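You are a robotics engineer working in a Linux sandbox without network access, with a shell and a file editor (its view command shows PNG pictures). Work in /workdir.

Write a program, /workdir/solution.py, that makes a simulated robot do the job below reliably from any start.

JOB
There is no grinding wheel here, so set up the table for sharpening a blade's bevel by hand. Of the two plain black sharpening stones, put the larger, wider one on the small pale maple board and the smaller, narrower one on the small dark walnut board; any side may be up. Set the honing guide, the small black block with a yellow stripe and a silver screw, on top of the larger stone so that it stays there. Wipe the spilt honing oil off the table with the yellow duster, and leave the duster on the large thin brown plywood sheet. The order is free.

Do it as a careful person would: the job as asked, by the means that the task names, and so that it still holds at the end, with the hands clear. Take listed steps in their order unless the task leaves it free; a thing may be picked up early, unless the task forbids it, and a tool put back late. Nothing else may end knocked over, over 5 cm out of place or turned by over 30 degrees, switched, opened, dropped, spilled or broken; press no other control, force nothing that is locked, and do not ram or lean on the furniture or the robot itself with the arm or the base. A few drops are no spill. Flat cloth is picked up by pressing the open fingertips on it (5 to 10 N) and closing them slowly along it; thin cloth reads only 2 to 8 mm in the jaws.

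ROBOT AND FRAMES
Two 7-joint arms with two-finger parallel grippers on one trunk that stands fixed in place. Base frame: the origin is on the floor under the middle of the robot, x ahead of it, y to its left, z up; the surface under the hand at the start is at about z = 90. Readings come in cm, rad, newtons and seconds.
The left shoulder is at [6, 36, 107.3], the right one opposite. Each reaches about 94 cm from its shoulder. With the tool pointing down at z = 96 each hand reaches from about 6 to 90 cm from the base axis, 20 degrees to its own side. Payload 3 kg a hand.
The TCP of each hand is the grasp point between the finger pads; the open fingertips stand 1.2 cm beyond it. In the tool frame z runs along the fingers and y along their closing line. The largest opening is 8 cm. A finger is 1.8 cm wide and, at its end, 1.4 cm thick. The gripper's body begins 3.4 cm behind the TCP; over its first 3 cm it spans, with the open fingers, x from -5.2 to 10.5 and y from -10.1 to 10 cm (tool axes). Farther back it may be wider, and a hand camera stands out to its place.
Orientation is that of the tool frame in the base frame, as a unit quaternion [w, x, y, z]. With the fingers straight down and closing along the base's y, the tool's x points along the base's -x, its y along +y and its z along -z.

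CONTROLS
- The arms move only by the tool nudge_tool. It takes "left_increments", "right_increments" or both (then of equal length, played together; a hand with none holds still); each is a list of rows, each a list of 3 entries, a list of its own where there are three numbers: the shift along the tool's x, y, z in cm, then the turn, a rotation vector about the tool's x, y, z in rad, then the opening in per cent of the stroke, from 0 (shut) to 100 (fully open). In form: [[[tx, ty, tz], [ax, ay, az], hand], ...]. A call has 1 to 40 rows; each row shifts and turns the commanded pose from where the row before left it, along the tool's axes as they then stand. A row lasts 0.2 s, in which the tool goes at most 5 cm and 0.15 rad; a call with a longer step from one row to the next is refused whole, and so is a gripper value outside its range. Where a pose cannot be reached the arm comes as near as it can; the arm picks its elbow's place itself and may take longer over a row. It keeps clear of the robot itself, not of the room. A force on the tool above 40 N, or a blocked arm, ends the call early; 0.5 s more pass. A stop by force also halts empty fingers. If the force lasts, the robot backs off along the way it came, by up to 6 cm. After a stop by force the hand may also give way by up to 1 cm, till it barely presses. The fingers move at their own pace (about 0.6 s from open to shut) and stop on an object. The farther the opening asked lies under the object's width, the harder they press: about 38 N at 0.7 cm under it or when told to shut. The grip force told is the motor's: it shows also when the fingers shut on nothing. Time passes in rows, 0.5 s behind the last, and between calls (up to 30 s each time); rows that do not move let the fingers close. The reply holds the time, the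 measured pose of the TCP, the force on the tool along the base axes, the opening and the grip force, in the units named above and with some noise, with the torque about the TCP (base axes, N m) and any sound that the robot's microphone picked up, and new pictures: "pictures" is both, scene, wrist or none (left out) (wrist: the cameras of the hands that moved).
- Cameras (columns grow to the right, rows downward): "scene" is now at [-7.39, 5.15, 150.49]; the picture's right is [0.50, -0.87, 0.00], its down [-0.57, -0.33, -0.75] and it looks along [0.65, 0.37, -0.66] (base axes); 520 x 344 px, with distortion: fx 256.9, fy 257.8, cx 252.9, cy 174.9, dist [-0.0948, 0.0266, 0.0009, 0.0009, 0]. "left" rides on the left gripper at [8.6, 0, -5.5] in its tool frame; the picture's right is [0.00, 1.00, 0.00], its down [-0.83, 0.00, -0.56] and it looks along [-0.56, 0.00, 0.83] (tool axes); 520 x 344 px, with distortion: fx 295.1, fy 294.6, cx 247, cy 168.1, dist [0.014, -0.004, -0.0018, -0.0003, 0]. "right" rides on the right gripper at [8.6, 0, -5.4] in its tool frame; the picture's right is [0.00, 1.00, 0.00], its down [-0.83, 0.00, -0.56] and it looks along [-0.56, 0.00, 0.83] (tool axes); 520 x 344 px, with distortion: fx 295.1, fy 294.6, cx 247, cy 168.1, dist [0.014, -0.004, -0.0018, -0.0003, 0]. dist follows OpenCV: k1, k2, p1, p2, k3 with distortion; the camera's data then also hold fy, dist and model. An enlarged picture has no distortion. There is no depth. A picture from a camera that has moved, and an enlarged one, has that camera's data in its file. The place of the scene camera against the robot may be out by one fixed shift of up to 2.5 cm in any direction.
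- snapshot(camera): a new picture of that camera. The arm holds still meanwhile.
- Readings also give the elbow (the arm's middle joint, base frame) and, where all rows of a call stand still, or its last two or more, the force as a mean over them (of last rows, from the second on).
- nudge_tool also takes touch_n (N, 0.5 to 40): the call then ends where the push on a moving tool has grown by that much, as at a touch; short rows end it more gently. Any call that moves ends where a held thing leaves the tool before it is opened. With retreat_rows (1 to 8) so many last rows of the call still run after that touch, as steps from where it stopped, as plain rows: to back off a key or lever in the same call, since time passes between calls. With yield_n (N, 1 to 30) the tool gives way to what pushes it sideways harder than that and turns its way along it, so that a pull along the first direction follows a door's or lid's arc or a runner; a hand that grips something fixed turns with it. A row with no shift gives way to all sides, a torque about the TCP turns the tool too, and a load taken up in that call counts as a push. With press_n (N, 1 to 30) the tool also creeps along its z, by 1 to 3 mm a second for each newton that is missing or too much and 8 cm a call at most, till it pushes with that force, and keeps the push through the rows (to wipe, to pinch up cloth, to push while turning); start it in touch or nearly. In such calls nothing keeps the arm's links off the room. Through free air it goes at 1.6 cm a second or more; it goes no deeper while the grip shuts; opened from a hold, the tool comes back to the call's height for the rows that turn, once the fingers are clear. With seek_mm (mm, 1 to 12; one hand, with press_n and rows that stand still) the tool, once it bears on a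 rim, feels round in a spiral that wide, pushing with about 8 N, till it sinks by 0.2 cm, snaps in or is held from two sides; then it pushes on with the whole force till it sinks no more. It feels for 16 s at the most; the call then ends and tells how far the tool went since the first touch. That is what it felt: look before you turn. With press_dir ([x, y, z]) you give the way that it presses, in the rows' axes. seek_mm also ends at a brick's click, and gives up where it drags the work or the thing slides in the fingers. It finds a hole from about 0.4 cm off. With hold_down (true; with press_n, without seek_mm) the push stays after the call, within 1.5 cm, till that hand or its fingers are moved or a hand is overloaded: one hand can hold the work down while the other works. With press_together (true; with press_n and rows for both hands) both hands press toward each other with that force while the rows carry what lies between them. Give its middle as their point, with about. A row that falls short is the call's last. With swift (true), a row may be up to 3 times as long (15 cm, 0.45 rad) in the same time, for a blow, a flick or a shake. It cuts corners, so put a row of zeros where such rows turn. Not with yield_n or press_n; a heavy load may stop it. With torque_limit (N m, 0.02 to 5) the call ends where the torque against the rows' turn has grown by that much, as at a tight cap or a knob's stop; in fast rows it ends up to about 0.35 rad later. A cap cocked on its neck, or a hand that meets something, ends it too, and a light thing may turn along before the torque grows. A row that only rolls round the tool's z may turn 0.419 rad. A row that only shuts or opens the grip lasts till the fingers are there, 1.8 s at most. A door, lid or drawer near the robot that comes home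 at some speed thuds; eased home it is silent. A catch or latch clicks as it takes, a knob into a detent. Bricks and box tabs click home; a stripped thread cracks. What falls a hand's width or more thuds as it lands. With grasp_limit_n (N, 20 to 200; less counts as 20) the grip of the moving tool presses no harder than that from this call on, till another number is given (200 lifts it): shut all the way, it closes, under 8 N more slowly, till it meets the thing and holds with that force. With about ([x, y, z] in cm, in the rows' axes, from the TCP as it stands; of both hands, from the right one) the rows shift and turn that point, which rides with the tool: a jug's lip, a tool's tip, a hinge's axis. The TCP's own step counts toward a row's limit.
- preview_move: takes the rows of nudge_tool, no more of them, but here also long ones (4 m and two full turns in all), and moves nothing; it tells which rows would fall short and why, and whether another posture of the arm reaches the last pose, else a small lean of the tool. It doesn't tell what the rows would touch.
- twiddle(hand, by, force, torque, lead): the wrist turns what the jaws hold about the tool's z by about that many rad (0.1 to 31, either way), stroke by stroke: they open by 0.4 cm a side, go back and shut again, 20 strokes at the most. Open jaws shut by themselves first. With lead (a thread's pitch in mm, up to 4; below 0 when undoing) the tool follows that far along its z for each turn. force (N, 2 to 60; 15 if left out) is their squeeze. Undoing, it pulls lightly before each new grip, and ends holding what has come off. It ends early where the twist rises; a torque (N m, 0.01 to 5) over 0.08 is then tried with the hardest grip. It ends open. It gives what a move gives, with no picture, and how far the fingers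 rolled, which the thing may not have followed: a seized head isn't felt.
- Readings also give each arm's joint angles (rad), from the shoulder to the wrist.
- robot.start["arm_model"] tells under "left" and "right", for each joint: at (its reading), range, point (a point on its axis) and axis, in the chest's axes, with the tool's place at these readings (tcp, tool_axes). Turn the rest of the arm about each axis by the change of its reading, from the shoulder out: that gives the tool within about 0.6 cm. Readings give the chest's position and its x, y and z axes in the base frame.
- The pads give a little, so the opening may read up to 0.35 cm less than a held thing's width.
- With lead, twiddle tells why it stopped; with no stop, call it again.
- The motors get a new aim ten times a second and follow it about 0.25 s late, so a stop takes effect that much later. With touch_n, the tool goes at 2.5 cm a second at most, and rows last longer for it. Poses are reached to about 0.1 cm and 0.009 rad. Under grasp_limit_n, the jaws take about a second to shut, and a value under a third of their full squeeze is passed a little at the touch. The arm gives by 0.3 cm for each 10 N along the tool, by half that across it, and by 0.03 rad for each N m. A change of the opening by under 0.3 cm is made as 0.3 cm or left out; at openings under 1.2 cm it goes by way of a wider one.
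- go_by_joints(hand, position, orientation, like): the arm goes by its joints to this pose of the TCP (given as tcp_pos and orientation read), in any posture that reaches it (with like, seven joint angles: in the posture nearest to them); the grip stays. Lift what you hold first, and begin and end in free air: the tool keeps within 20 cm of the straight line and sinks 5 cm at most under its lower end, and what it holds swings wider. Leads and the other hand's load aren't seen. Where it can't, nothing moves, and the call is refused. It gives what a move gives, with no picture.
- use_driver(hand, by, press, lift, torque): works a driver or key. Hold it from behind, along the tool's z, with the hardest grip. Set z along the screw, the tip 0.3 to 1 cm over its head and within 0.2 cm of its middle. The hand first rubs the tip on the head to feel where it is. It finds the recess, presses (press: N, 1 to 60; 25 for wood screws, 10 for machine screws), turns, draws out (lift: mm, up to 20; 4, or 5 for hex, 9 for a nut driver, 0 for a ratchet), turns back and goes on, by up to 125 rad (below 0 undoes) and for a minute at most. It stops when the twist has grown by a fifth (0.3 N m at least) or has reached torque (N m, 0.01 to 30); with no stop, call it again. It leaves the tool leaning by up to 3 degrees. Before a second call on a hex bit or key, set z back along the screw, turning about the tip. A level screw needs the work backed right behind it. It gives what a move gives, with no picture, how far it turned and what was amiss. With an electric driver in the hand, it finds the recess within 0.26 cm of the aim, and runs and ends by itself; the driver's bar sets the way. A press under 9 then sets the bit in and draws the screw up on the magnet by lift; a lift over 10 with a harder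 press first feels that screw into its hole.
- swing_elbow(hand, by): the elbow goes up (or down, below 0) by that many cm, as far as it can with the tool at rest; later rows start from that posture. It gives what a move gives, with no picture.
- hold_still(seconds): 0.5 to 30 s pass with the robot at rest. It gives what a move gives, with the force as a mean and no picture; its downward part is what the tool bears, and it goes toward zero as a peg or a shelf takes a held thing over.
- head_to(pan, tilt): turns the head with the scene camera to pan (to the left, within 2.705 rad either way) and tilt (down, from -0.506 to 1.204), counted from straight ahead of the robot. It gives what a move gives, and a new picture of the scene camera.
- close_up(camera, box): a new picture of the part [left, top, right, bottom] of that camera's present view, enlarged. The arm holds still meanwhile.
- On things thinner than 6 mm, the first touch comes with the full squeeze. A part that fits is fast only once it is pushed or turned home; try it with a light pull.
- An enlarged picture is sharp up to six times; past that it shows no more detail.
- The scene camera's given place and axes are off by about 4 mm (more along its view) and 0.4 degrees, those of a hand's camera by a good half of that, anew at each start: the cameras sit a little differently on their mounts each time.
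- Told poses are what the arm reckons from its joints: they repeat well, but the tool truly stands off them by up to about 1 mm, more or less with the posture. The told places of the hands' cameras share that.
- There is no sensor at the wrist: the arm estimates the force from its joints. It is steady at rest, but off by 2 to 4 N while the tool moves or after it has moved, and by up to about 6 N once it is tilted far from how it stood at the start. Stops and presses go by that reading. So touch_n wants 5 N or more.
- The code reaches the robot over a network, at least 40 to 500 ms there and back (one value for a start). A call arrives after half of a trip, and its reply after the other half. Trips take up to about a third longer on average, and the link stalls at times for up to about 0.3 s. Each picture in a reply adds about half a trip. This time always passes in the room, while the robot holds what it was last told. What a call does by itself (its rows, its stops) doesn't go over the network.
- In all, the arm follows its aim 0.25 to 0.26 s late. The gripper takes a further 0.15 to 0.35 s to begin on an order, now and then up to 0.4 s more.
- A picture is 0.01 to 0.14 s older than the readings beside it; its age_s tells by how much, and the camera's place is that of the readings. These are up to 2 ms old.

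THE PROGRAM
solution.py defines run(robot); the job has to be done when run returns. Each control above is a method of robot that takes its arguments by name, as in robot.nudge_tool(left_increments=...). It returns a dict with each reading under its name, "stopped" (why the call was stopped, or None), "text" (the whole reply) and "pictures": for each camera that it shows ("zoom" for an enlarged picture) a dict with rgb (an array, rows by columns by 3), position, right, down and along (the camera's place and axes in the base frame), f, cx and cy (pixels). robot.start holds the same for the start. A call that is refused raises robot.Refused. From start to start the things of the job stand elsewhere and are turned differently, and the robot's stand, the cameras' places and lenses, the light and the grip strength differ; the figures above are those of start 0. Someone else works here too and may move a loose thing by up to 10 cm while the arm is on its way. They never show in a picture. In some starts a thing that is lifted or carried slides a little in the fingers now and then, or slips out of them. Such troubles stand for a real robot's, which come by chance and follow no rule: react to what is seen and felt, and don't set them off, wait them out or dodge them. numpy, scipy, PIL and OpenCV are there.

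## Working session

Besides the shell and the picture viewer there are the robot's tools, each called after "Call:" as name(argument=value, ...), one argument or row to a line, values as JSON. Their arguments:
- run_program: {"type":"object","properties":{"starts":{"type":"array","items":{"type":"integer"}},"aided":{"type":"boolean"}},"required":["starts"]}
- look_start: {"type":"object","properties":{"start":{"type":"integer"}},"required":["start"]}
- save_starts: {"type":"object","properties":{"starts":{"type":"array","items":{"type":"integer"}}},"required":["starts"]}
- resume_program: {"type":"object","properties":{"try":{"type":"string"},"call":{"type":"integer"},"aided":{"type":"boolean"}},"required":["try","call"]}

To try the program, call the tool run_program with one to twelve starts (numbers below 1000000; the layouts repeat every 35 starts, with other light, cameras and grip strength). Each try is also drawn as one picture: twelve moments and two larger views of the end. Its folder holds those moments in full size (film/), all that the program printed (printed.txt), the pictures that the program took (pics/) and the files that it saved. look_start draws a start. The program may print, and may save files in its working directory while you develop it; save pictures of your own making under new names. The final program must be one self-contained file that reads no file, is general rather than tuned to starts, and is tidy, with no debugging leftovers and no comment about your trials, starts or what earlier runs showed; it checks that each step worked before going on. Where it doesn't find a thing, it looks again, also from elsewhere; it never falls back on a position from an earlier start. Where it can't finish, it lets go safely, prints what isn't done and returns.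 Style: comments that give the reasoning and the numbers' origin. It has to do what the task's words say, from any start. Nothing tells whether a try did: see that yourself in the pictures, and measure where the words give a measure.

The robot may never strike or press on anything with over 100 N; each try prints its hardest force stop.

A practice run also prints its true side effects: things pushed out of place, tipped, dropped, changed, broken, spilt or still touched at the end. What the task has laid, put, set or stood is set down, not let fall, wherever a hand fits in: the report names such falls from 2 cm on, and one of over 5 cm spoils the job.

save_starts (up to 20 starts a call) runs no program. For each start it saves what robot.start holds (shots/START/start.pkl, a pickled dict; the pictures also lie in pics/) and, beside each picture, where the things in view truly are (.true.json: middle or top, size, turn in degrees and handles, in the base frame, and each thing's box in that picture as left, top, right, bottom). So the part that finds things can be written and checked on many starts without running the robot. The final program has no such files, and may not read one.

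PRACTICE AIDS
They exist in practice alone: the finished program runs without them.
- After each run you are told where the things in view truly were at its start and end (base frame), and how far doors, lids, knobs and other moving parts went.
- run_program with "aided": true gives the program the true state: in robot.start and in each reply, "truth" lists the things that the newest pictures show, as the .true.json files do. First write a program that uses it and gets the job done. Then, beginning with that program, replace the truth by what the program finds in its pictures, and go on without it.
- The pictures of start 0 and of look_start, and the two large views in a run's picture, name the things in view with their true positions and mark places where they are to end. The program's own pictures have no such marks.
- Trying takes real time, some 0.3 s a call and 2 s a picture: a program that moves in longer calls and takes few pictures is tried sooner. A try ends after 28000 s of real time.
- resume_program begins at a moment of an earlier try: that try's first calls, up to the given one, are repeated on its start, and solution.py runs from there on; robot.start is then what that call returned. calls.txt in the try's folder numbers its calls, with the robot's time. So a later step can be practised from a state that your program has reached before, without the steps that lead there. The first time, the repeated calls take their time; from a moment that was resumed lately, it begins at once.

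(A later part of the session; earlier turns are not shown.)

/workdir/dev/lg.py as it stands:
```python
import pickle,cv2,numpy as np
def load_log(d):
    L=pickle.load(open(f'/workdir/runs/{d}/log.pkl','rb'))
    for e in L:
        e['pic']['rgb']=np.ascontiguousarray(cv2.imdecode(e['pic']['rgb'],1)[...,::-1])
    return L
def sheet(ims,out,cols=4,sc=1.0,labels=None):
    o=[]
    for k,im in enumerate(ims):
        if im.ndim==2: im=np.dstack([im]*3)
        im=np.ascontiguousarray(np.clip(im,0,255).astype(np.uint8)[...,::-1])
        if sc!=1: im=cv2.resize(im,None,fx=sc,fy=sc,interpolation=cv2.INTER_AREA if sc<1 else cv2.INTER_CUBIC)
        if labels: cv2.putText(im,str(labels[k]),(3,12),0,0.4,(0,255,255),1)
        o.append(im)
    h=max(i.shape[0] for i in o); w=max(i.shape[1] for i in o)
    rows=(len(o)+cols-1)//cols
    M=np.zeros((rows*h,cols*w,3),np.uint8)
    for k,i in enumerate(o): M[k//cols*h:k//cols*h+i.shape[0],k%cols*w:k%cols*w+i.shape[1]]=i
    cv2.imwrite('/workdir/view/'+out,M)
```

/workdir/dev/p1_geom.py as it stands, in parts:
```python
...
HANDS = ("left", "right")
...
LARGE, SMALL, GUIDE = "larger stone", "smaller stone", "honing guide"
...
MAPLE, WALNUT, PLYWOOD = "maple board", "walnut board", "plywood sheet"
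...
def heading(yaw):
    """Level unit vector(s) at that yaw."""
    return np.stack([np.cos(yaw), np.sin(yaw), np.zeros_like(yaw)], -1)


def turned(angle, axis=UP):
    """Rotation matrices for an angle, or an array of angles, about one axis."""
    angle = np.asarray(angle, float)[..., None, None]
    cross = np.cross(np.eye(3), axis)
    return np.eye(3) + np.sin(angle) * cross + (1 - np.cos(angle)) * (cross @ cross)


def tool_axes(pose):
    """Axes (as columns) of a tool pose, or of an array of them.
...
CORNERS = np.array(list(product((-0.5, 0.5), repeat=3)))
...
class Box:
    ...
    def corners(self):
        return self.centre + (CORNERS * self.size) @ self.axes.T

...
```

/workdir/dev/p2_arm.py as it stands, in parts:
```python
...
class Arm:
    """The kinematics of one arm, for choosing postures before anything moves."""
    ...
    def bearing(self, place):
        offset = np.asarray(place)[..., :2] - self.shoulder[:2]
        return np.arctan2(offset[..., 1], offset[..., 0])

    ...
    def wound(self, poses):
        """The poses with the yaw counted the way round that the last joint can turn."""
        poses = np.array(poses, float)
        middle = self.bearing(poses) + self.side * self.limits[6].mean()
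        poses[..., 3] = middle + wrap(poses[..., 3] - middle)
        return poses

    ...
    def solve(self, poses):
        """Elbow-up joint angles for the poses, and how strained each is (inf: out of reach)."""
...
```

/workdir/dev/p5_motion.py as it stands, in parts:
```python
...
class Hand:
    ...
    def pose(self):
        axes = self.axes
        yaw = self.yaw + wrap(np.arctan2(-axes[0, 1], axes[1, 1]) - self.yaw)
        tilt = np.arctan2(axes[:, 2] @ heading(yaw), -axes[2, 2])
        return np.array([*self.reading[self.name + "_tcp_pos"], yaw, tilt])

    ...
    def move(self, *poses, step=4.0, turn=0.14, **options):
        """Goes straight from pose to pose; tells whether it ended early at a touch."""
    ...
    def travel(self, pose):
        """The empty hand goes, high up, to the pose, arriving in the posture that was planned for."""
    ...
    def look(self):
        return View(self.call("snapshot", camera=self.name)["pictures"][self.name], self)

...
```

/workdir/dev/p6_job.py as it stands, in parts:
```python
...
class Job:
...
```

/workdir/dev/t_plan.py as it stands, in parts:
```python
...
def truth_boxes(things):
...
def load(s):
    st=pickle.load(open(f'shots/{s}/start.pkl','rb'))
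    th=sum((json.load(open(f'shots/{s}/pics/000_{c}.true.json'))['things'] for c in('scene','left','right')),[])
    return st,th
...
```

```bash
cd /workdir; cat > dev/t_cover.py <<'EOF'
import sys; sys.argv=['x']
exec(open('dev/t_plan.py').read().split("if __name__")[0])
D=[]
for s in range(20):
    st,th=load(s); B=truth_boxes(th)
    d=[t for t in th if 'duster' in t['name']][0]
    pts={n:b.corners() for n,b in B.items()}; pts['du']=np.array(d['corners'])
    cc=np.array(d['centre'][:2]); a=0 if cc[1]>50 else -np.pi/4
    o=np.array([*(cc+turned(a)[:2,:2]@[-15.4,-18.5]),90]); pts['oil']=o+CORNERS*[6,6,0]
    D.append((st,pts,{h:Arm(st,h) for h in HANDS},a,cc))
def cam(pose):
    A=tool_axes(pose); return pose[:3]+A@[8.6,0,-5.5], A@np.array([[0,1,0],[-.826,0,-.563],[-.563,0,.826]]).T
def vis(pose,P):
    c,R=cam(pose); q=(P-c)@R; u=247+295*q[:,0]/q[:,2]; v=168+295*q[:,1]/q[:,2]
    return (u>2)&(u<518)&(v>2)&((v<246)|((u>135)&(u<360)&(v<342)))
def views(st,arm,spec):
    b0=arm.bearing(st[arm.hand+'_tcp_pos']); out=[]
    for dist,db,dyaw,tilt,z in spec:
        b=b0+arm.side*db
        out.append(arm.wound([*(arm.shoulder+dist*heading(b))[:2],z,(b*0.5+arm.side*dyaw),tilt]))
    return np.array(out)
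def evaluate(spec,verbose=False):
    rows=[];strain=[]
    for s,(st,pts,arms,a,cc) in enumerate(D):
        V=[]
        for h in HANDS:
            v=views(st,arms[h],spec); V+=list(v); strain.append(arms[h].solve(v)[1].max())
        r={n:sum(vis(p,P).all() for p in V) for n,P in pts.items()}
        rows.append([r[n] for n in (LARGE,SMALL,GUIDE,MAPLE,WALNUT,PLYWOOD,'du','oil')])
    rows=np.array(rows)
    print(spec,'\n  min',rows.min(0),'mean',rows.mean(0).round(1),'strain',np.round(np.sort(strain)[-4:],1))
for spec in ([(50,0,.55,0,131),(50,0,-.55,0,131),(46,0,0,-.5,131)],
  [(38,0,0,-.45,133),(48,0,0,-.25,133),(58,0,0,-.1,133)],
  [(40,0,-.3,-.45,133),(48,0,.3,-.3,133),(58,0,0,-.1,133)],
  [(40,0,0,-.45,135),(57,0,0,-.15,135)],
  [(40,0,0,-.5,135),(46,0,0,-.2,135),(62,0,0,-.25,135)],
  [(42,0,0,-.5,138),(46,0,0,-.2,138),(60,0,0,-.25,136)],
  [(42,-.1,-.2,-.5,138),(44,0,0,-.2,138),(60,0,0.2,-.25,136)],
  ): evaluate(spec)
EOF
python3 dev/t_cover.py
```

```text
[(50, 0, 0.55, 0, 131), (50, 0, -0.55, 0, 131), (46, 0, 0, -0.5, 131)] 
  min [1 1 1 2 1 1 0 1] mean [2.6 2.9 2.6 3.  3.  1.2 1.8 3. ] strain [0.1 0.1 0.1 0.1]
[(38, 0, 0, -0.45, 133), (48, 0, 0, -0.25, 133), (58, 0, 0, -0.1, 133)] 
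  min [1 1 2 2 2 1 1 1] mean [2.9 3.  3.2 2.8 2.7 1.3 1.  3.2] strain [0.9 0.9 0.9 0.9]
[(40, 0, -0.3, -0.45, 133), (48, 0, 0.3, -0.3, 133), (58, 0, 0, -0.1, 133)] 
  min [1 1 1 1 2 0 0 1] mean [2.6 3.  3.  2.9 2.4 1.4 1.2 3.4] strain [0.9 0.9 0.9 0.9]
[(40, 0, 0, -0.45, 135), (57, 0, 0, -0.15, 135)] 
  min [1 1 1 1 1 1 0 1] mean [1.8 2.1 2.1 2.  1.8 1.  0.9 2.3] strain [inf inf inf inf]
[(40, 0, 0, -0.5, 135), (46, 0, 0, -0.2, 135), (62, 0, 0, -0.25, 135)] 
  min [1 1 2 2 1 1 1 1] mean [3.  3.4 3.4 3.  2.6 1.4 1.6 3.5] strain [inf inf inf inf]
[(42, 0, 0, -0.5, 138), (46, 0, 0, -0.2, 138), (60, 0, 0, -0.25, 136)] 
  min [1 1 2 3 1 1 1 1] mean [3.4 3.8 3.8 3.4 2.7 1.4 1.8 3.8] strain [inf inf inf inf]
[(42, -0.1, -0.2, -0.5, 138), (44, 0, 0, -0.2, 138), (60, 0, 0.2, -0.25, 136)] 
  min [1 2 2 2 2 1 1 1] mean [3.6 3.6 3.9 3.4 2.8 1.8 1.9 3.6] strain [inf inf inf inf]
```

```bash
cd /workdir; cat > dev/t_cover2.py <<'EOF'
exec(open('dev/t_cover.py').read().split("for spec in (")[0])
rng=np.random.default_rng(0)
# candidate single views
C=[(d,db,dy,t,z) for d in (38,44,50,56) for db in (-.25,0,.15) for dy in (-.5,0,.5) for t in (-.55,-.4,-.25,-.1) for z in (131,135)]
N=(LARGE,SMALL,GUIDE,MAPLE,WALNUT,PLYWOOD,'du','oil')
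J=np.array([(0,0,0),(6,0,0),(-6,0,0),(0,6,0),(0,-6,0)])
cov=np.zeros((len(C),len(D),len(N),len(J))); strain=np.zeros(len(C))
for s,(st,pts,arms,a,cc) in enumerate(D):
    for h in HANDS:
        V=views(st,arms[h],C); strain=np.maximum(strain,arms[h].solve(V)[1])
        for i,p in enumerate(V):
            for k,n in enumerate(N):
                v=vis(p,(pts[n][None]+J[:,None]).reshape(-1,3)).reshape(len(J),-1).mean(1)
                cov[i,s,k]+=v**3
ok=np.where(strain<1.0)[0]; print(len(ok),len(C))
best=[]
for _ in range(60000):
    t=rng.choice(ok,3,replace=False); c=cov[t].sum(0)
    best.append((np.exp(-1.3*c).mean(),tuple(sorted(t))))
for sc,t in sorted(set(best))[:8]:
    print(round(sc,4)); evaluate([C[i] for i in t])
EOF
python3 dev/t_cover2.py
```

```text
217 288
0.0234
[(38, -0.25, 0.5, -0.1, 135), (44, -0.25, 0, -0.1, 135), (56, -0.25, -0.5, -0.1, 135)] 
  min [2 1 3 1 3 0 0 2] mean [4.7 4.9 4.6 5.2 4.2 2.  2.  4.8] strain [0.9 0.9 0.9 0.9]
0.0239
[(38, 0, 0, -0.4, 135), (50, -0.25, -0.5, -0.1, 135), (50, -0.25, 0.5, -0.1, 135)] 
  min [2 1 2 3 3 1 1 1] mean [3.8 4.  4.1 4.  3.8 2.  1.9 4. ] strain [0. 0. 0. 0.]
0.0239
[(38, 0.15, 0.5, -0.4, 135), (44, -0.25, 0.5, -0.1, 135), (50, -0.25, -0.5, -0.1, 135)] 
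  min [2 2 2 2 2 1 1 1] mean [4.2 4.2 4.2 4.  3.5 2.4 1.9 3.9] strain [0.1 0.1 0.1 0.1]
0.024
[(38, -0.25, 0, -0.1, 135), (38, 0.15, 0.5, -0.25, 135), (50, -0.25, -0.5, -0.1, 135)] 
  min [2 1 2 1 3 1 0 1] mean [3.9 4.  4.4 4.4 3.8 2.8 1.5 3.7] strain [0.2 0.2 0.2 0.2]
0.0241
[(38, -0.25, 0.5, -0.1, 135), (44, 0.15, -0.5, -0.25, 135), (50, -0.25, -0.5, -0.1, 135)] 
  min [2 1 3 2 2 1 0 1] mean [4.5 4.4 4.4 4.6 3.6 2.5 1.6 4.1] strain [0.3 0.3 0.3 0.4]
0.0245
[(38, 0, 0, -0.4, 131), (44, -0.25, 0.5, -0.1, 135), (50, -0.25, -0.5, -0.1, 135)] 
  min [2 2 2 2 2 1 0 1] mean [3.8 3.8 4.1 3.8 3.4 2.3 1.8 4. ] strain [0. 0. 0. 0.]
0.0246
[(44, 0, 0, -0.55, 135), (50, -0.25, -0.5, -0.1, 135), (50, -0.25, 0.5, -0.1, 135)] 
  min [2 1 2 3 3 1 0 1] mean [3.8 4.  4.2 3.8 3.8 2.  1.8 4. ] strain [0.6 0.6 0.6 0.6]
0.0248
[(38, 0, 0, -0.25, 135), (44, -0.25, 0.5, -0.1, 135), (56, -0.25, 0, -0.1, 135)] 
  min [2 2 2 2 2 1 1 1] mean [3.8 4.4 4.  4.2 3.6 2.2 1.7 4.2] strain [0.9 0.9 0.9 0.9]
```

```bash
cd /workdir; cat > dev/t_cover3.py <<'EOF'
exec(open('dev/t_cover.py').read().split("for spec in (")[0])
for spec in ([(38,0,0,-.4,134),(50,0,-.5,-.1,134),(50,0,.5,-.1,134)],
 [(38,0,0,-.4,134),(46,0,-.6,-.1,134),(50,0,.4,-.1,134)],
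 [(38,0,0,-.35,134),(46,0,-.7,-.1,134),(52,0,.3,-.1,134)],
 [(38,0,0.2,-.35,134),(44,0,-.7,-.1,134),(52,0,.2,-.1,134)],
 [(38,0,0,-.35,134),(44,0,-.7,-.1,134),(54,0,.0,-.1,134)],
 [(38,0,0,-.35,135),(44,0,-.6,-.1,135),(52,0,.1,-.1,135)],
 ): evaluate(spec)
EOF
python3 dev/t_cover3.py
```

```text
[(38, 0, 0, -0.4, 134), (50, 0, -0.5, -0.1, 134), (50, 0, 0.5, -0.1, 134)] 
  min [1 1 2 2 2 1 0 1] mean [2.8 3.  3.2 3.2 3.4 1.4 1.6 3. ] strain [0. 0. 0. 0.]
[(38, 0, 0, -0.4, 134), (46, 0, -0.6, -0.1, 134), (50, 0, 0.4, -0.1, 134)] 
  min [1 1 2 1 1 1 0 1] mean [3.  3.2 3.4 3.4 3.7 1.4 1.2 3.2] strain [0. 0. 0. 0.]
[(38, 0, 0, -0.35, 134), (46, 0, -0.7, -0.1, 134), (52, 0, 0.3, -0.1, 134)] 
  min [1 1 2 2 2 1 0 1] mean [3.3 3.6 3.8 3.9 3.6 1.6 1.4 3.4] strain [0. 0. 0. 0.]
[(38, 0, 0.2, -0.35, 134), (44, 0, -0.7, -0.1, 134), (52, 0, 0.2, -0.1, 134)] 
  min [1 1 2 2 2 1 0 1] mean [3.6 3.8 4.2 3.7 3.6 1.4 1.1 3.6] strain [0.1 0.1 0.1 0.1]
[(38, 0, 0, -0.35, 134), (44, 0, -0.7, -0.1, 134), (54, 0, 0.0, -0.1, 134)] 
  min [1 1 2 3 2 1 0 1] mean [3.6 3.9 4.2 4.3 3.6 1.6 1.2 3.8] strain [0.1 0.1 0.1 0.1]
[(38, 0, 0, -0.35, 135), (44, 0, -0.6, -0.1, 135), (52, 0, 0.1, -0.1, 135)] 
  min [1 1 2 1 1 1 0 1] mean [3.4 3.8 4.3 4.  4.  1.6 1.2 3.6] strain [0. 0. 0. 0.]
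```

```bash
cd /workdir
cat > dev/hook_data.py <<'EOF'

def _work(self):
    for hand in self.hands.values():
        hand.travel(_station(hand,52,.3,-.1))
    for hand in self.hands.values():
        for k,st in enumerate(((52,.3,-.1),(46,-.7,-.1),(38,0,-.35))):
            if k: hand.move(_station(hand,*st))
            hand.look()
def _station(hand,d,dy,t):
    b=hand.start_bearing
    return hand.arm.wound([*(hand.arm.shoulder+d*heading(b))[:2],134,b/2+hand.arm.side*dy,t])
Job.work=_work
Job.undone=lambda s:[]
EOF
cat > dev/b_data.sh <<'EOF'
cd /workdir; cat dev/p1_geom.py dev/p2_arm.py dev/p3_stub.py dev/p4_plan.py dev/p5_motion.py dev/p6_job.py dev/hook_log.py dev/hook_data.py > solution.py
EOF
sh dev/b_data.sh; python3 -c "import solution"
```

```text
(no output)
```

Call:
run_program(
  starts=[2,3,4,5,6,7,8,9,10,11,14,15],
  aided=true,
)

```text
start 2: the program ran to its end; ended at 12 s after 12 calls; force stops 0; side effects: none; picture: runs/005_start2/film.png
truly, at the start (base frame, cm): sharpening stone middle [57.1, 14.4, 95.4], turned -116.0 degrees; figured maple sample middle [72.1, -4.2, 90.9], turned -135.0 degrees; sharpening stone middle [45.4, 2.0, 95.2], turned 65.0 degrees; walnut cover plate middle [81.3, 8.5, 90.6], turned -167.0 degrees; honing guide middle [60.8, 2.3, 92.2], turned -57.0 degrees; yellow duster middle [93.5, 26.7, 90.4], its own corners [[90.8, 42.6, 90.6], [78.2, 25.1, 90.5], [96.1, 11.7, 90.5], [108.9, 28.3, 90.6]], 96% lying open; thin plywood offcut middle [52.4, -18.2, 90.3], turned -42.0 degrees; guitar drawing middle [87.8, -33.2, 90.1], its own corners [[115.2, 25.0, 91.8], [33.7, -61.4, 97.1], [61.0, -90.5, 91.9], [144.7, -4.1, 92.2]], 100% lying open; laminated neck blank middle [90.9, -39.0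, 92.7], turned -132.0 degrees
truly, at the end (base frame, cm): sharpening stone middle [57.1, 14.4, 95.4], turned -116.0 degrees; figured maple sample middle [72.1, -4.2, 90.9], turned -135.0 degrees; sharpening stone middle [45.4, 2.0, 95.2], turned 65.0 degrees; walnut cover plate middle [81.3, 8.5, 90.6], turned -167.0 degrees; honing guide middle [60.8, 2.3, 92.2], turned -57.0 degrees; yellow duster middle [93.5, 26.7, 90.4], its own corners [[90.8, 42.6, 90.6], [78.2, 25.1, 90.5], [96.1, 11.7, 90.5], [108.9, 28.3, 90.6]], 96% lying open; thin plywood offcut middle [52.4, -18.2, 90.3], turned -42.0 degrees

start 3: the program ran to its end; ended at 13 s after 13 calls; force stops 0; side effects: none; picture: runs/005_start3/film.png
truly, at the start (base frame, cm): sharpening stone middle [50.4, 5.2, 95.4], turned -166.0 degrees; figured maple sample middle [69.3, 0.8, 90.9], turned -36.0 degrees; sharpening stone middle [61.2, 6.6, 95.2], turned -115.0 degrees; walnut cover plate middle [85.8, 10.1, 90.6], turned -22.0 degrees; honing guide middle [46.0, -1.1, 92.2], turned -71.0 degrees; yellow duster middle [93.6, 27.0, 90.5], its own corners [[90.6, 42.8, 90.6], [78.8, 24.7, 90.5], [95.7, 12.2, 90.5], [108.9, 28.4, 90.6]], 94% lying open; thin plywood offcut middle [54.4, -18.3, 90.3], turned -47.0 degrees
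truly, at the end (base frame, cm): sharpening stone middle [50.4, 5.2, 95.4], turned -166.0 degrees; figured maple sample middle [69.3, 0.8, 90.9], turned -36.0 degrees; sharpening stone middle [61.2, 6.6, 95.2], turned -115.0 degrees; walnut cover plate middle [85.8, 10.1, 90.6], turned -22.0 degrees; honing guide middle [46.0, -1.1, 92.2], turned -71.0 degrees; yellow duster middle [93.6, 27.0, 90.5], its own corners [[90.6, 42.8, 90.6], [78.8, 24.7, 90.5], [95.7, 12.2, 90.5], [108.9, 28.4, 90.6]], 94% lying open; thin plywood offcut middle [54.4, -18.3, 90.3], turned -47.0 degrees

start 4: the program ran to its end; ended at 12 s after 12 calls; force stops 0; side effects: none; picture: runs/005_start4/film.png
truly, at the start (base frame, cm): sharpening stone middle [33.5, 51.4, 95.4], turned 59.0 degrees; figured maple sample middle [49.0, 43.0, 90.9], turned -90.0 degrees; sharpening stone middle [42.6, 34.7, 95.2], turned 9.0 degrees; walnut cover plate middle [49.9, 62.7, 90.6], turned 157.0 degrees; honing guide middle [22.5, 17.1, 92.2], turned -113.0 degrees; yellow duster middle [42.1, 80.3, 90.5], its own corners [[28.8, 89.3, 90.6], [33.3, 68.2, 90.5], [54.1, 71.3, 90.5], [52.0, 92.0, 90.6]], 93% lying open; thin plywood offcut middle [43.0, 16.7, 90.3], turned -91.0 degrees
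truly, at the end (base frame, cm): sharpening stone middle [33.5, 51.4, 95.4], turned 59.0 degrees; figured maple sample middle [49.0, 43.0, 90.9], turned -90.0 degrees; sharpening stone middle [42.6, 34.7, 95.2], turned 9.0 degrees; walnut cover plate middle [49.9, 62.7, 90.6], turned 157.0 degrees; honing guide middle [22.5, 17.1, 92.2], turned -113.0 degrees; yellow duster middle [42.1, 80.3, 90.5], its own corners [[28.8, 89.3, 90.6], [33.3, 68.2, 90.5], [54.1, 71.3, 90.5], [52.0, 92.0, 90.6]], 93% lying open; thin plywood offcut middle [43.0, 16.7, 90.3], turned -91.0 degrees

start 5: the program ran to its end; ended at 14 s after 13 calls; force stops 0; side effects: none; picture: runs/005_start5/film.png
truly, at the start (base frame, cm): sharpening stone middle [73.6, 11.0, 95.4], turned 129.0 degrees; figured maple sample middle [64.3, 2.3, 90.9], turned 83.0 degrees; sharpening stone middle [49.0, 6.7, 95.2], turned -24.0 degrees; walnut cover plate middle [88.9, 7.6, 90.6], turned -47.0 degrees; honing guide middle [36.3, -6.0, 92.2], turned -93.0 degrees; yellow duster middle [93.5, 26.8, 90.4], its own corners [[90.7, 42.6, 90.6], [78.7, 24.7, 90.5], [95.9, 11.9, 90.5], [108.9, 28.3, 90.6]], 94% lying open; thin plywood offcut middle [53.0, -20.5, 90.3], turned -45.0 degrees; guitar drawing middle [87.8, -33.2, 90.1], its own corners [[115.2, 25.0, 91.8], [33.7, -61.4, 97.0], [61.0, -90.5, 91.9], [144.7, -4.1, 92.2]], 100% lying open
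truly, at the end (base frame, cm): sharpening stone middle [73.6, 11.0, 95.4], turned 129.0 degrees; figured maple sample middle [64.3, 2.3, 90.9], turned 83.0 degrees; sharpening stone middle [49.0, 6.7, 95.2], turned -24.0 degrees; walnut cover plate middle [88.9, 7.6, 90.6], turned -47.0 degrees; honing guide middle [36.3, -6.0, 92.2], turned -93.0 degrees; yellow duster middle [93.5, 26.8, 90.4], its own corners [[90.7, 42.6, 90.6], [78.7, 24.7, 90.5], [95.9, 11.9, 90.5], [108.9, 28.3, 90.6]], 94% lying open; thin plywood offcut middle [53.0, -20.5, 90.3], turned -45.0 degrees

start 6: the program ran to its end; ended at 13 s after 12 calls; force stops 0; side effects: none; picture: runs/005_start6/film.png
truly, at the start (base frame, cm): sharpening stone middle [67.0, 9.3, 95.4], turned -176.0 degrees; figured maple sample middle [72.1, -4.2, 90.9], turned -135.0 degrees; sharpening stone middle [80.1, 18.7, 95.2], turned -67.0 degrees; walnut cover plate middle [87.3, 8.3, 90.6], turned 144.0 degrees; honing guide middle [52.9, 7.9, 92.2], turned 38.0 degrees; yellow duster middle [93.5, 26.7, 90.4], its own corners [[90.8, 42.6, 90.6], [78.2, 25.1, 90.5], [96.1, 11.7, 90.5], [108.9, 28.3, 90.6]], 96% lying open; thin plywood offcut middle [49.1, -16.2, 90.3], turned -141.0 degrees; guitar drawing middle [87.8, -33.2, 90.1], its own corners [[115.2, 25.0, 91.8], [33.7, -61.4, 97.1], [61.0, -90.5, 91.9], [144.7, -4.1, 92.2]], 100% lying open; laminated neck blank middle [90.9, -39.0, 92.7], turned -132.0 degrees
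truly, at the end (base frame, cm): sharpening stone middle [67.0, 9.3, 95.4], turned -176.0 degrees; figured maple sample middle [72.1, -4.2, 90.9], turned -135.0 degrees; sharpening stone middle [80.1, 18.7, 95.2], turned -67.0 degrees; walnut cover plate middle [87.3, 8.3, 90.6], turned 144.0 degrees; honing guide middle [52.9, 7.9, 92.2], turned 38.0 degrees; yellow duster middle [93.5, 26.7, 90.4], its own corners [[90.8, 42.6, 90.6], [78.2, 25.1, 90.5], [96.1, 11.7, 90.5], [108.9, 28.3, 90.6]], 96% lying open; thin plywood offcut middle [49.1, -16.2, 90.3], turned -141.0 degrees

start 7: the program ran to its end; ended at 14 s after 13 calls; force stops 0; side effects: none; picture: runs/005_start7/film.png
truly, at the start (base frame, cm): sharpening stone middle [42.9, 34.8, 95.4], turned 155.0 degrees; figured maple sample middle [64.6, 31.2, 90.9], turned 91.0 degrees; sharpening stone middle [50.4, 33.2, 95.2], turned 107.0 degrees; walnut cover plate middle [61.4, 45.8, 90.6], turned 52.0 degrees; honing guide middle [43.7, 19.2, 92.2], turned -174.0 degrees; yellow duster middle [57.2, 70.0, 90.4], its own corners [[44.1, 79.3, 90.6], [47.6, 58.0, 90.5], [69.7, 61.3, 90.5], [67.0, 82.0, 90.6]], 96% lying open; thin plywood offcut middle [62.0, 8.0, 90.3], turned 0.0 degrees
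truly, at the end (base frame, cm): sharpening stone middle [42.9, 34.8, 95.4], turned 155.0 degrees; figured maple sample middle [64.6, 31.2, 90.9], turned 91.0 degrees; sharpening stone middle [50.4, 33.2, 95.2], turned 107.0 degrees; walnut cover plate middle [61.4, 45.8, 90.6], turned 52.0 degrees; honing guide middle [43.7, 19.2, 92.2], turned -174.0 degrees; yellow duster middle [57.2, 70.0, 90.4], its own corners [[44.1, 79.3, 90.6], [47.6, 58.0, 90.5], [69.7, 61.3, 90.5], [67.0, 82.0, 90.6]], 96% lying open; thin plywood offcut middle [62.0, 8.0, 90.3], turned 0.0 degrees

start 8: the program ran to its end; ended at 18 s after 13 calls; force stops 0; side effects: none; picture: runs/005_start8/film.png
truly, at the start (base frame, cm): sharpening stone middle [45.8, 34.8, 95.4], turned -54.0 degrees; figured maple sample middle [57.1, 32.4, 90.9], turned -170.0 degrees; sharpening stone middle [33.0, 30.7, 95.2], turned -72.0 degrees; walnut cover plate middle [60.2, 50.7, 90.6], turned -151.0 degrees; honing guide middle [36.9, 10.6, 92.2], turned 51.0 degrees; yellow duster middle [52.2, 70.0, 90.4], its own corners [[39.1, 79.3, 90.6], [42.6, 58.0, 90.5], [64.7, 61.3, 90.5], [62.0, 82.0, 90.6]], 96% lying open; thin plywood offcut middle [57.0, 8.0, 90.3], turned 0.0 degrees
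truly, at the end (base frame, cm): sharpening stone middle [45.8, 34.8, 95.4], turned -54.0 degrees; figured maple sample middle [57.1, 32.4, 90.9], turned -170.0 degrees; sharpening stone middle [33.0, 30.7, 95.2], turned -72.0 degrees; walnut cover plate middle [60.2, 50.7, 90.6], turned -151.0 degrees; honing guide middle [36.9, 10.6, 92.2], turned 51.0 degrees; yellow duster middle [52.2, 70.0, 90.4], its own corners [[39.1, 79.3, 90.6], [42.6, 58.0, 90.5], [64.7, 61.3, 90.5], [62.0, 82.0, 90.6]], 96% lying open; thin plywood offcut middle [57.0, 8.0, 90.3], turned 0.0 degrees

start 9: the program ran to its end; ended at 14 s after 14 calls; force stops 0; side effects: none; picture: runs/005_start9/film.png
truly, at the start (base frame, cm): sharpening stone middle [42.3, -7.6, 95.4], turned -84.0 degrees; figured maple sample middle [72.1, -4.2, 90.9], turned -135.0 degrees; sharpening stone middle [56.4, 1.2, 95.2], turned 130.0 degrees; walnut cover plate middle [83.0, 6.4, 90.6], turned 78.0 degrees; honing guide middle [51.5, 13.4, 92.2], turned 72.0 degrees; yellow duster middle [93.5, 26.8, 90.4], its own corners [[90.8, 42.6, 90.6], [78.2, 25.1, 90.5], [96.1, 11.7, 90.5], [108.9, 28.3, 90.6]], 96% lying open; thin plywood offcut middle [53.0, -20.5, 90.3], turned -45.0 degrees; guitar drawing middle [87.9, -33.2, 90.1], its own corners [[115.2, 25.0, 91.8], [33.7, -61.4, 97.0], [61.0, -90.5, 91.9], [144.7, -4.1, 92.2]], 100% lying open; laminated neck blank middle [90.9, -38.9, 92.7], turned -132.0 degrees
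truly, at the end (base frame, cm): sharpening stone middle [42.3, -7.6, 95.4], turned -84.0 degrees; figured maple sample middle [72.1, -4.2, 90.9], turned -135.0 degrees; sharpening stone middle [56.4, 1.2, 95.2], turned 130.0 degrees; walnut cover plate middle [83.0, 6.4, 90.6], turned 78.0 degrees; honing guide middle [51.5, 13.4, 92.2], turned 72.0 degrees; yellow duster middle [93.5, 26.8, 90.4], its own corners [[90.8, 42.6, 90.6], [78.2, 25.1, 90.5], [96.1, 11.7, 90.5], [108.9, 28.3, 90.6]], 96% lying open; thin plywood offcut middle [53.0, -20.5, 90.3], turned -45.0 degrees

start 10: the program ran to its end; ended at 16 s after 12 calls; force stops 0; side effects: none; picture: runs/005_start10/film.png
truly, at the start (base frame, cm): sharpening stone middle [61.9, 9.9, 95.4], turned 174.0 degrees; figured maple sample middle [73.0, -2.5, 90.9], turned -110.0 degrees; sharpening stone middle [68.1, 12.1, 95.2], turned -133.0 degrees; walnut cover plate middle [84.6, 8.3, 90.6], turned 33.0 degrees; honing guide middle [42.1, -8.8, 92.2], turned -92.0 degrees; yellow duster middle [93.5, 26.8, 90.4], its own corners [[90.8, 42.6, 90.6], [78.2, 25.1, 90.5], [96.1, 11.7, 90.5], [108.9, 28.3, 90.6]], 96% lying open; thin plywood offcut middle [53.0, -20.5, 90.3], turned -45.0 degrees
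truly, at the end (base frame, cm): sharpening stone middle [61.9, 9.9, 95.4], turned 174.0 degrees; figured maple sample middle [73.0, -2.5, 90.9], turned -110.0 degrees; sharpening stone middle [68.1, 12.1, 95.2], turned -133.0 degrees; walnut cover plate middle [84.6, 8.3, 90.6], turned 33.0 degrees; honing guide middle [42.1, -8.8, 92.2], turned -92.0 degrees; yellow duster middle [93.5, 26.8, 90.4], its own corners [[90.8, 42.6, 90.6], [78.2, 25.1, 90.5], [96.1, 11.7, 90.5], [108.9, 28.3, 90.6]], 96% lying open; thin plywood offcut middle [53.0, -20.5, 90.3], turned -45.0 degrees

start 11: the program ran to its end; ended at 17 s after 13 calls; force stops 0; side effects: none; picture: runs/005_start11/film.png
truly, at the start (base frame, cm): sharpening stone middle [39.3, -3.7, 95.4], turned 146.0 degrees; figured maple sample middle [66.0, -1.0, 90.9], turned -114.0 degrees; sharpening stone middle [58.6, 18.6, 95.2], turned 103.0 degrees; walnut cover plate middle [85.8, 7.1, 90.6], turned 63.0 degrees; honing guide middle [38.0, -11.8, 92.2], turned -22.0 degrees; yellow duster middle [93.5, 26.8, 90.4], its own corners [[90.8, 42.6, 90.6], [78.2, 25.1, 90.5], [96.1, 11.7, 90.5], [108.9, 28.3, 90.6]], 96% lying open; thin plywood offcut middle [53.0, -20.5, 90.3], turned -45.0 degrees; guitar drawing middle [87.9, -33.2, 90.1], its own corners [[115.2, 25.0, 91.8], [33.7, -61.4, 97.0], [61.0, -90.5, 91.9], [144.7, -4.1, 92.2]], 100% lying open
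truly, at the end (base frame, cm): sharpening stone middle [39.3, -3.7, 95.4], turned 146.0 degrees; figured maple sample middle [66.0, -1.0, 90.9], turned -114.0 degrees; sharpening stone middle [58.6, 18.6, 95.2], turned 103.0 degrees; walnut cover plate middle [85.8, 7.1, 90.6], turned 63.0 degrees; honing guide middle [38.0, -11.8, 92.2], turned -22.0 degrees; yellow duster middle [93.5, 26.8, 90.4], its own corners [[90.8, 42.6, 90.6], [78.2, 25.1, 90.5], [96.1, 11.7, 90.5], [108.9, 28.3, 90.6]], 96% lying open; thin plywood offcut middle [53.0, -20.5, 90.3], turned -45.0 degrees

start 14: the program ran to its end; ended at 16 s after 13 calls; force stops 0; side effects: none; picture: runs/005_start14/film.png
truly, at the start (base frame, cm): sharpening stone middle [51.8, 1.6, 95.4], turned 92.0 degrees; figured maple sample middle [77.6, -0.1, 90.9], turned 155.0 degrees; sharpening stone middle [63.8, 12.4, 95.2], turned -107.0 degrees; walnut cover plate middle [88.9, 10.3, 90.6], turned -139.0 degrees; honing guide middle [53.6, 10.3, 92.2], turned -50.0 degrees; yellow duster middle [93.6, 26.9, 90.5], its own corners [[90.7, 42.7, 90.6], [78.8, 24.7, 90.5], [95.8, 12.0, 90.5], [108.9, 28.3, 90.6]], 93% lying open; thin plywood offcut middle [53.9, -19.0, 90.3], turned 138.0 degrees
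truly, at the end (base frame, cm): sharpening stone middle [51.8, 1.6, 95.4], turned 92.0 degrees; figured maple sample middle [77.6, -0.1, 90.9], turned 155.0 degrees; sharpening stone middle [63.8, 12.4, 95.2], turned -107.0 degrees; walnut cover plate middle [88.9, 10.3, 90.6], turned -139.0 degrees; honing guide middle [53.6, 10.3, 92.2], turned -50.0 degrees; yellow duster middle [93.6, 26.9, 90.5], its own corners [[90.7, 42.7, 90.6], [78.8, 24.7, 90.5], [95.8, 12.0, 90.5], [108.9, 28.3, 90.6]], 93% lying open; thin plywood offcut middle [53.9, -19.0, 90.3], turned 138.0 degrees

start 15: the program ran to its end; ended at 16 s after 13 calls; force stops 0; side effects: none; picture: runs/005_start15/film.png
truly, at the start (base frame, cm): sharpening stone middle [37.4, -5.7, 95.4], turned 16.0 degrees; figured maple sample middle [72.1, -4.2, 90.9], turned -135.0 degrees; sharpening stone middle [55.1, 14.5, 95.2], turned -89.0 degrees; walnut cover plate middle [84.4, 9.3, 90.6], turned -79.0 degrees; honing guide middle [58.9, 3.6, 92.2], turned 168.0 degrees; yellow duster middle [93.5, 26.7, 90.4], its own corners [[90.8, 42.6, 90.6], [78.2, 25.1, 90.5], [96.1, 11.7, 90.5], [108.9, 28.3, 90.6]], 96% lying open; thin plywood offcut middle [50.1, -18.1, 90.3], turned 135.0 degrees; guitar drawing middle [87.8, -33.2, 90.1], its own corners [[115.2, 25.0, 91.8], [33.7, -61.4, 97.1], [61.0, -90.5, 91.9], [144.7, -4.1, 92.2]], 100% lying open
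truly, at the end (base frame, cm): sharpening stone middle [37.4, -5.7, 95.4], turned 16.0 degrees; figured maple sample middle [72.1, -4.2, 90.9], turned -135.0 degrees; sharpening stone middle [55.1, 14.5, 95.2], turned -89.0 degrees; walnut cover plate middle [84.4, 9.3, 90.6], turned -79.0 degrees; honing guide middle [58.9, 3.6, 92.2], turned 168.0 degrees; yellow duster middle [93.5, 26.7, 90.4], its own corners [[90.8, 42.6, 90.6], [78.2, 25.1, 90.5], [96.1, 11.7, 90.5], [108.9, 28.3, 90.6]], 96% lying open; thin plywood offcut middle [50.1, -18.1, 90.3], turned 135.0 degrees
```

```bash
cd /workdir; ls runs; tail -20 solution.py | head -8
```

```text
002_start7
003_start0
003_start1
003_start12
003_start13
004_start0
004_start1
004_start13
004_start18
005_start10
005_start11
005_start14
005_start15
005_start2
005_start3
005_start4
005_start5
005_start6
005_start7
005_start8
005_start9
_init=Job.__init__
def _i(self,robot):
    global _JOB; _JOB=self; _init(self,robot)
Job.__init__=_i
def run(robot):
    try: _run(_Spy(robot))
    finally: pickle.dump(_LOG,open("log.pkl","wb")); open("trace.txt","w").write("\n".join(_TR))
```

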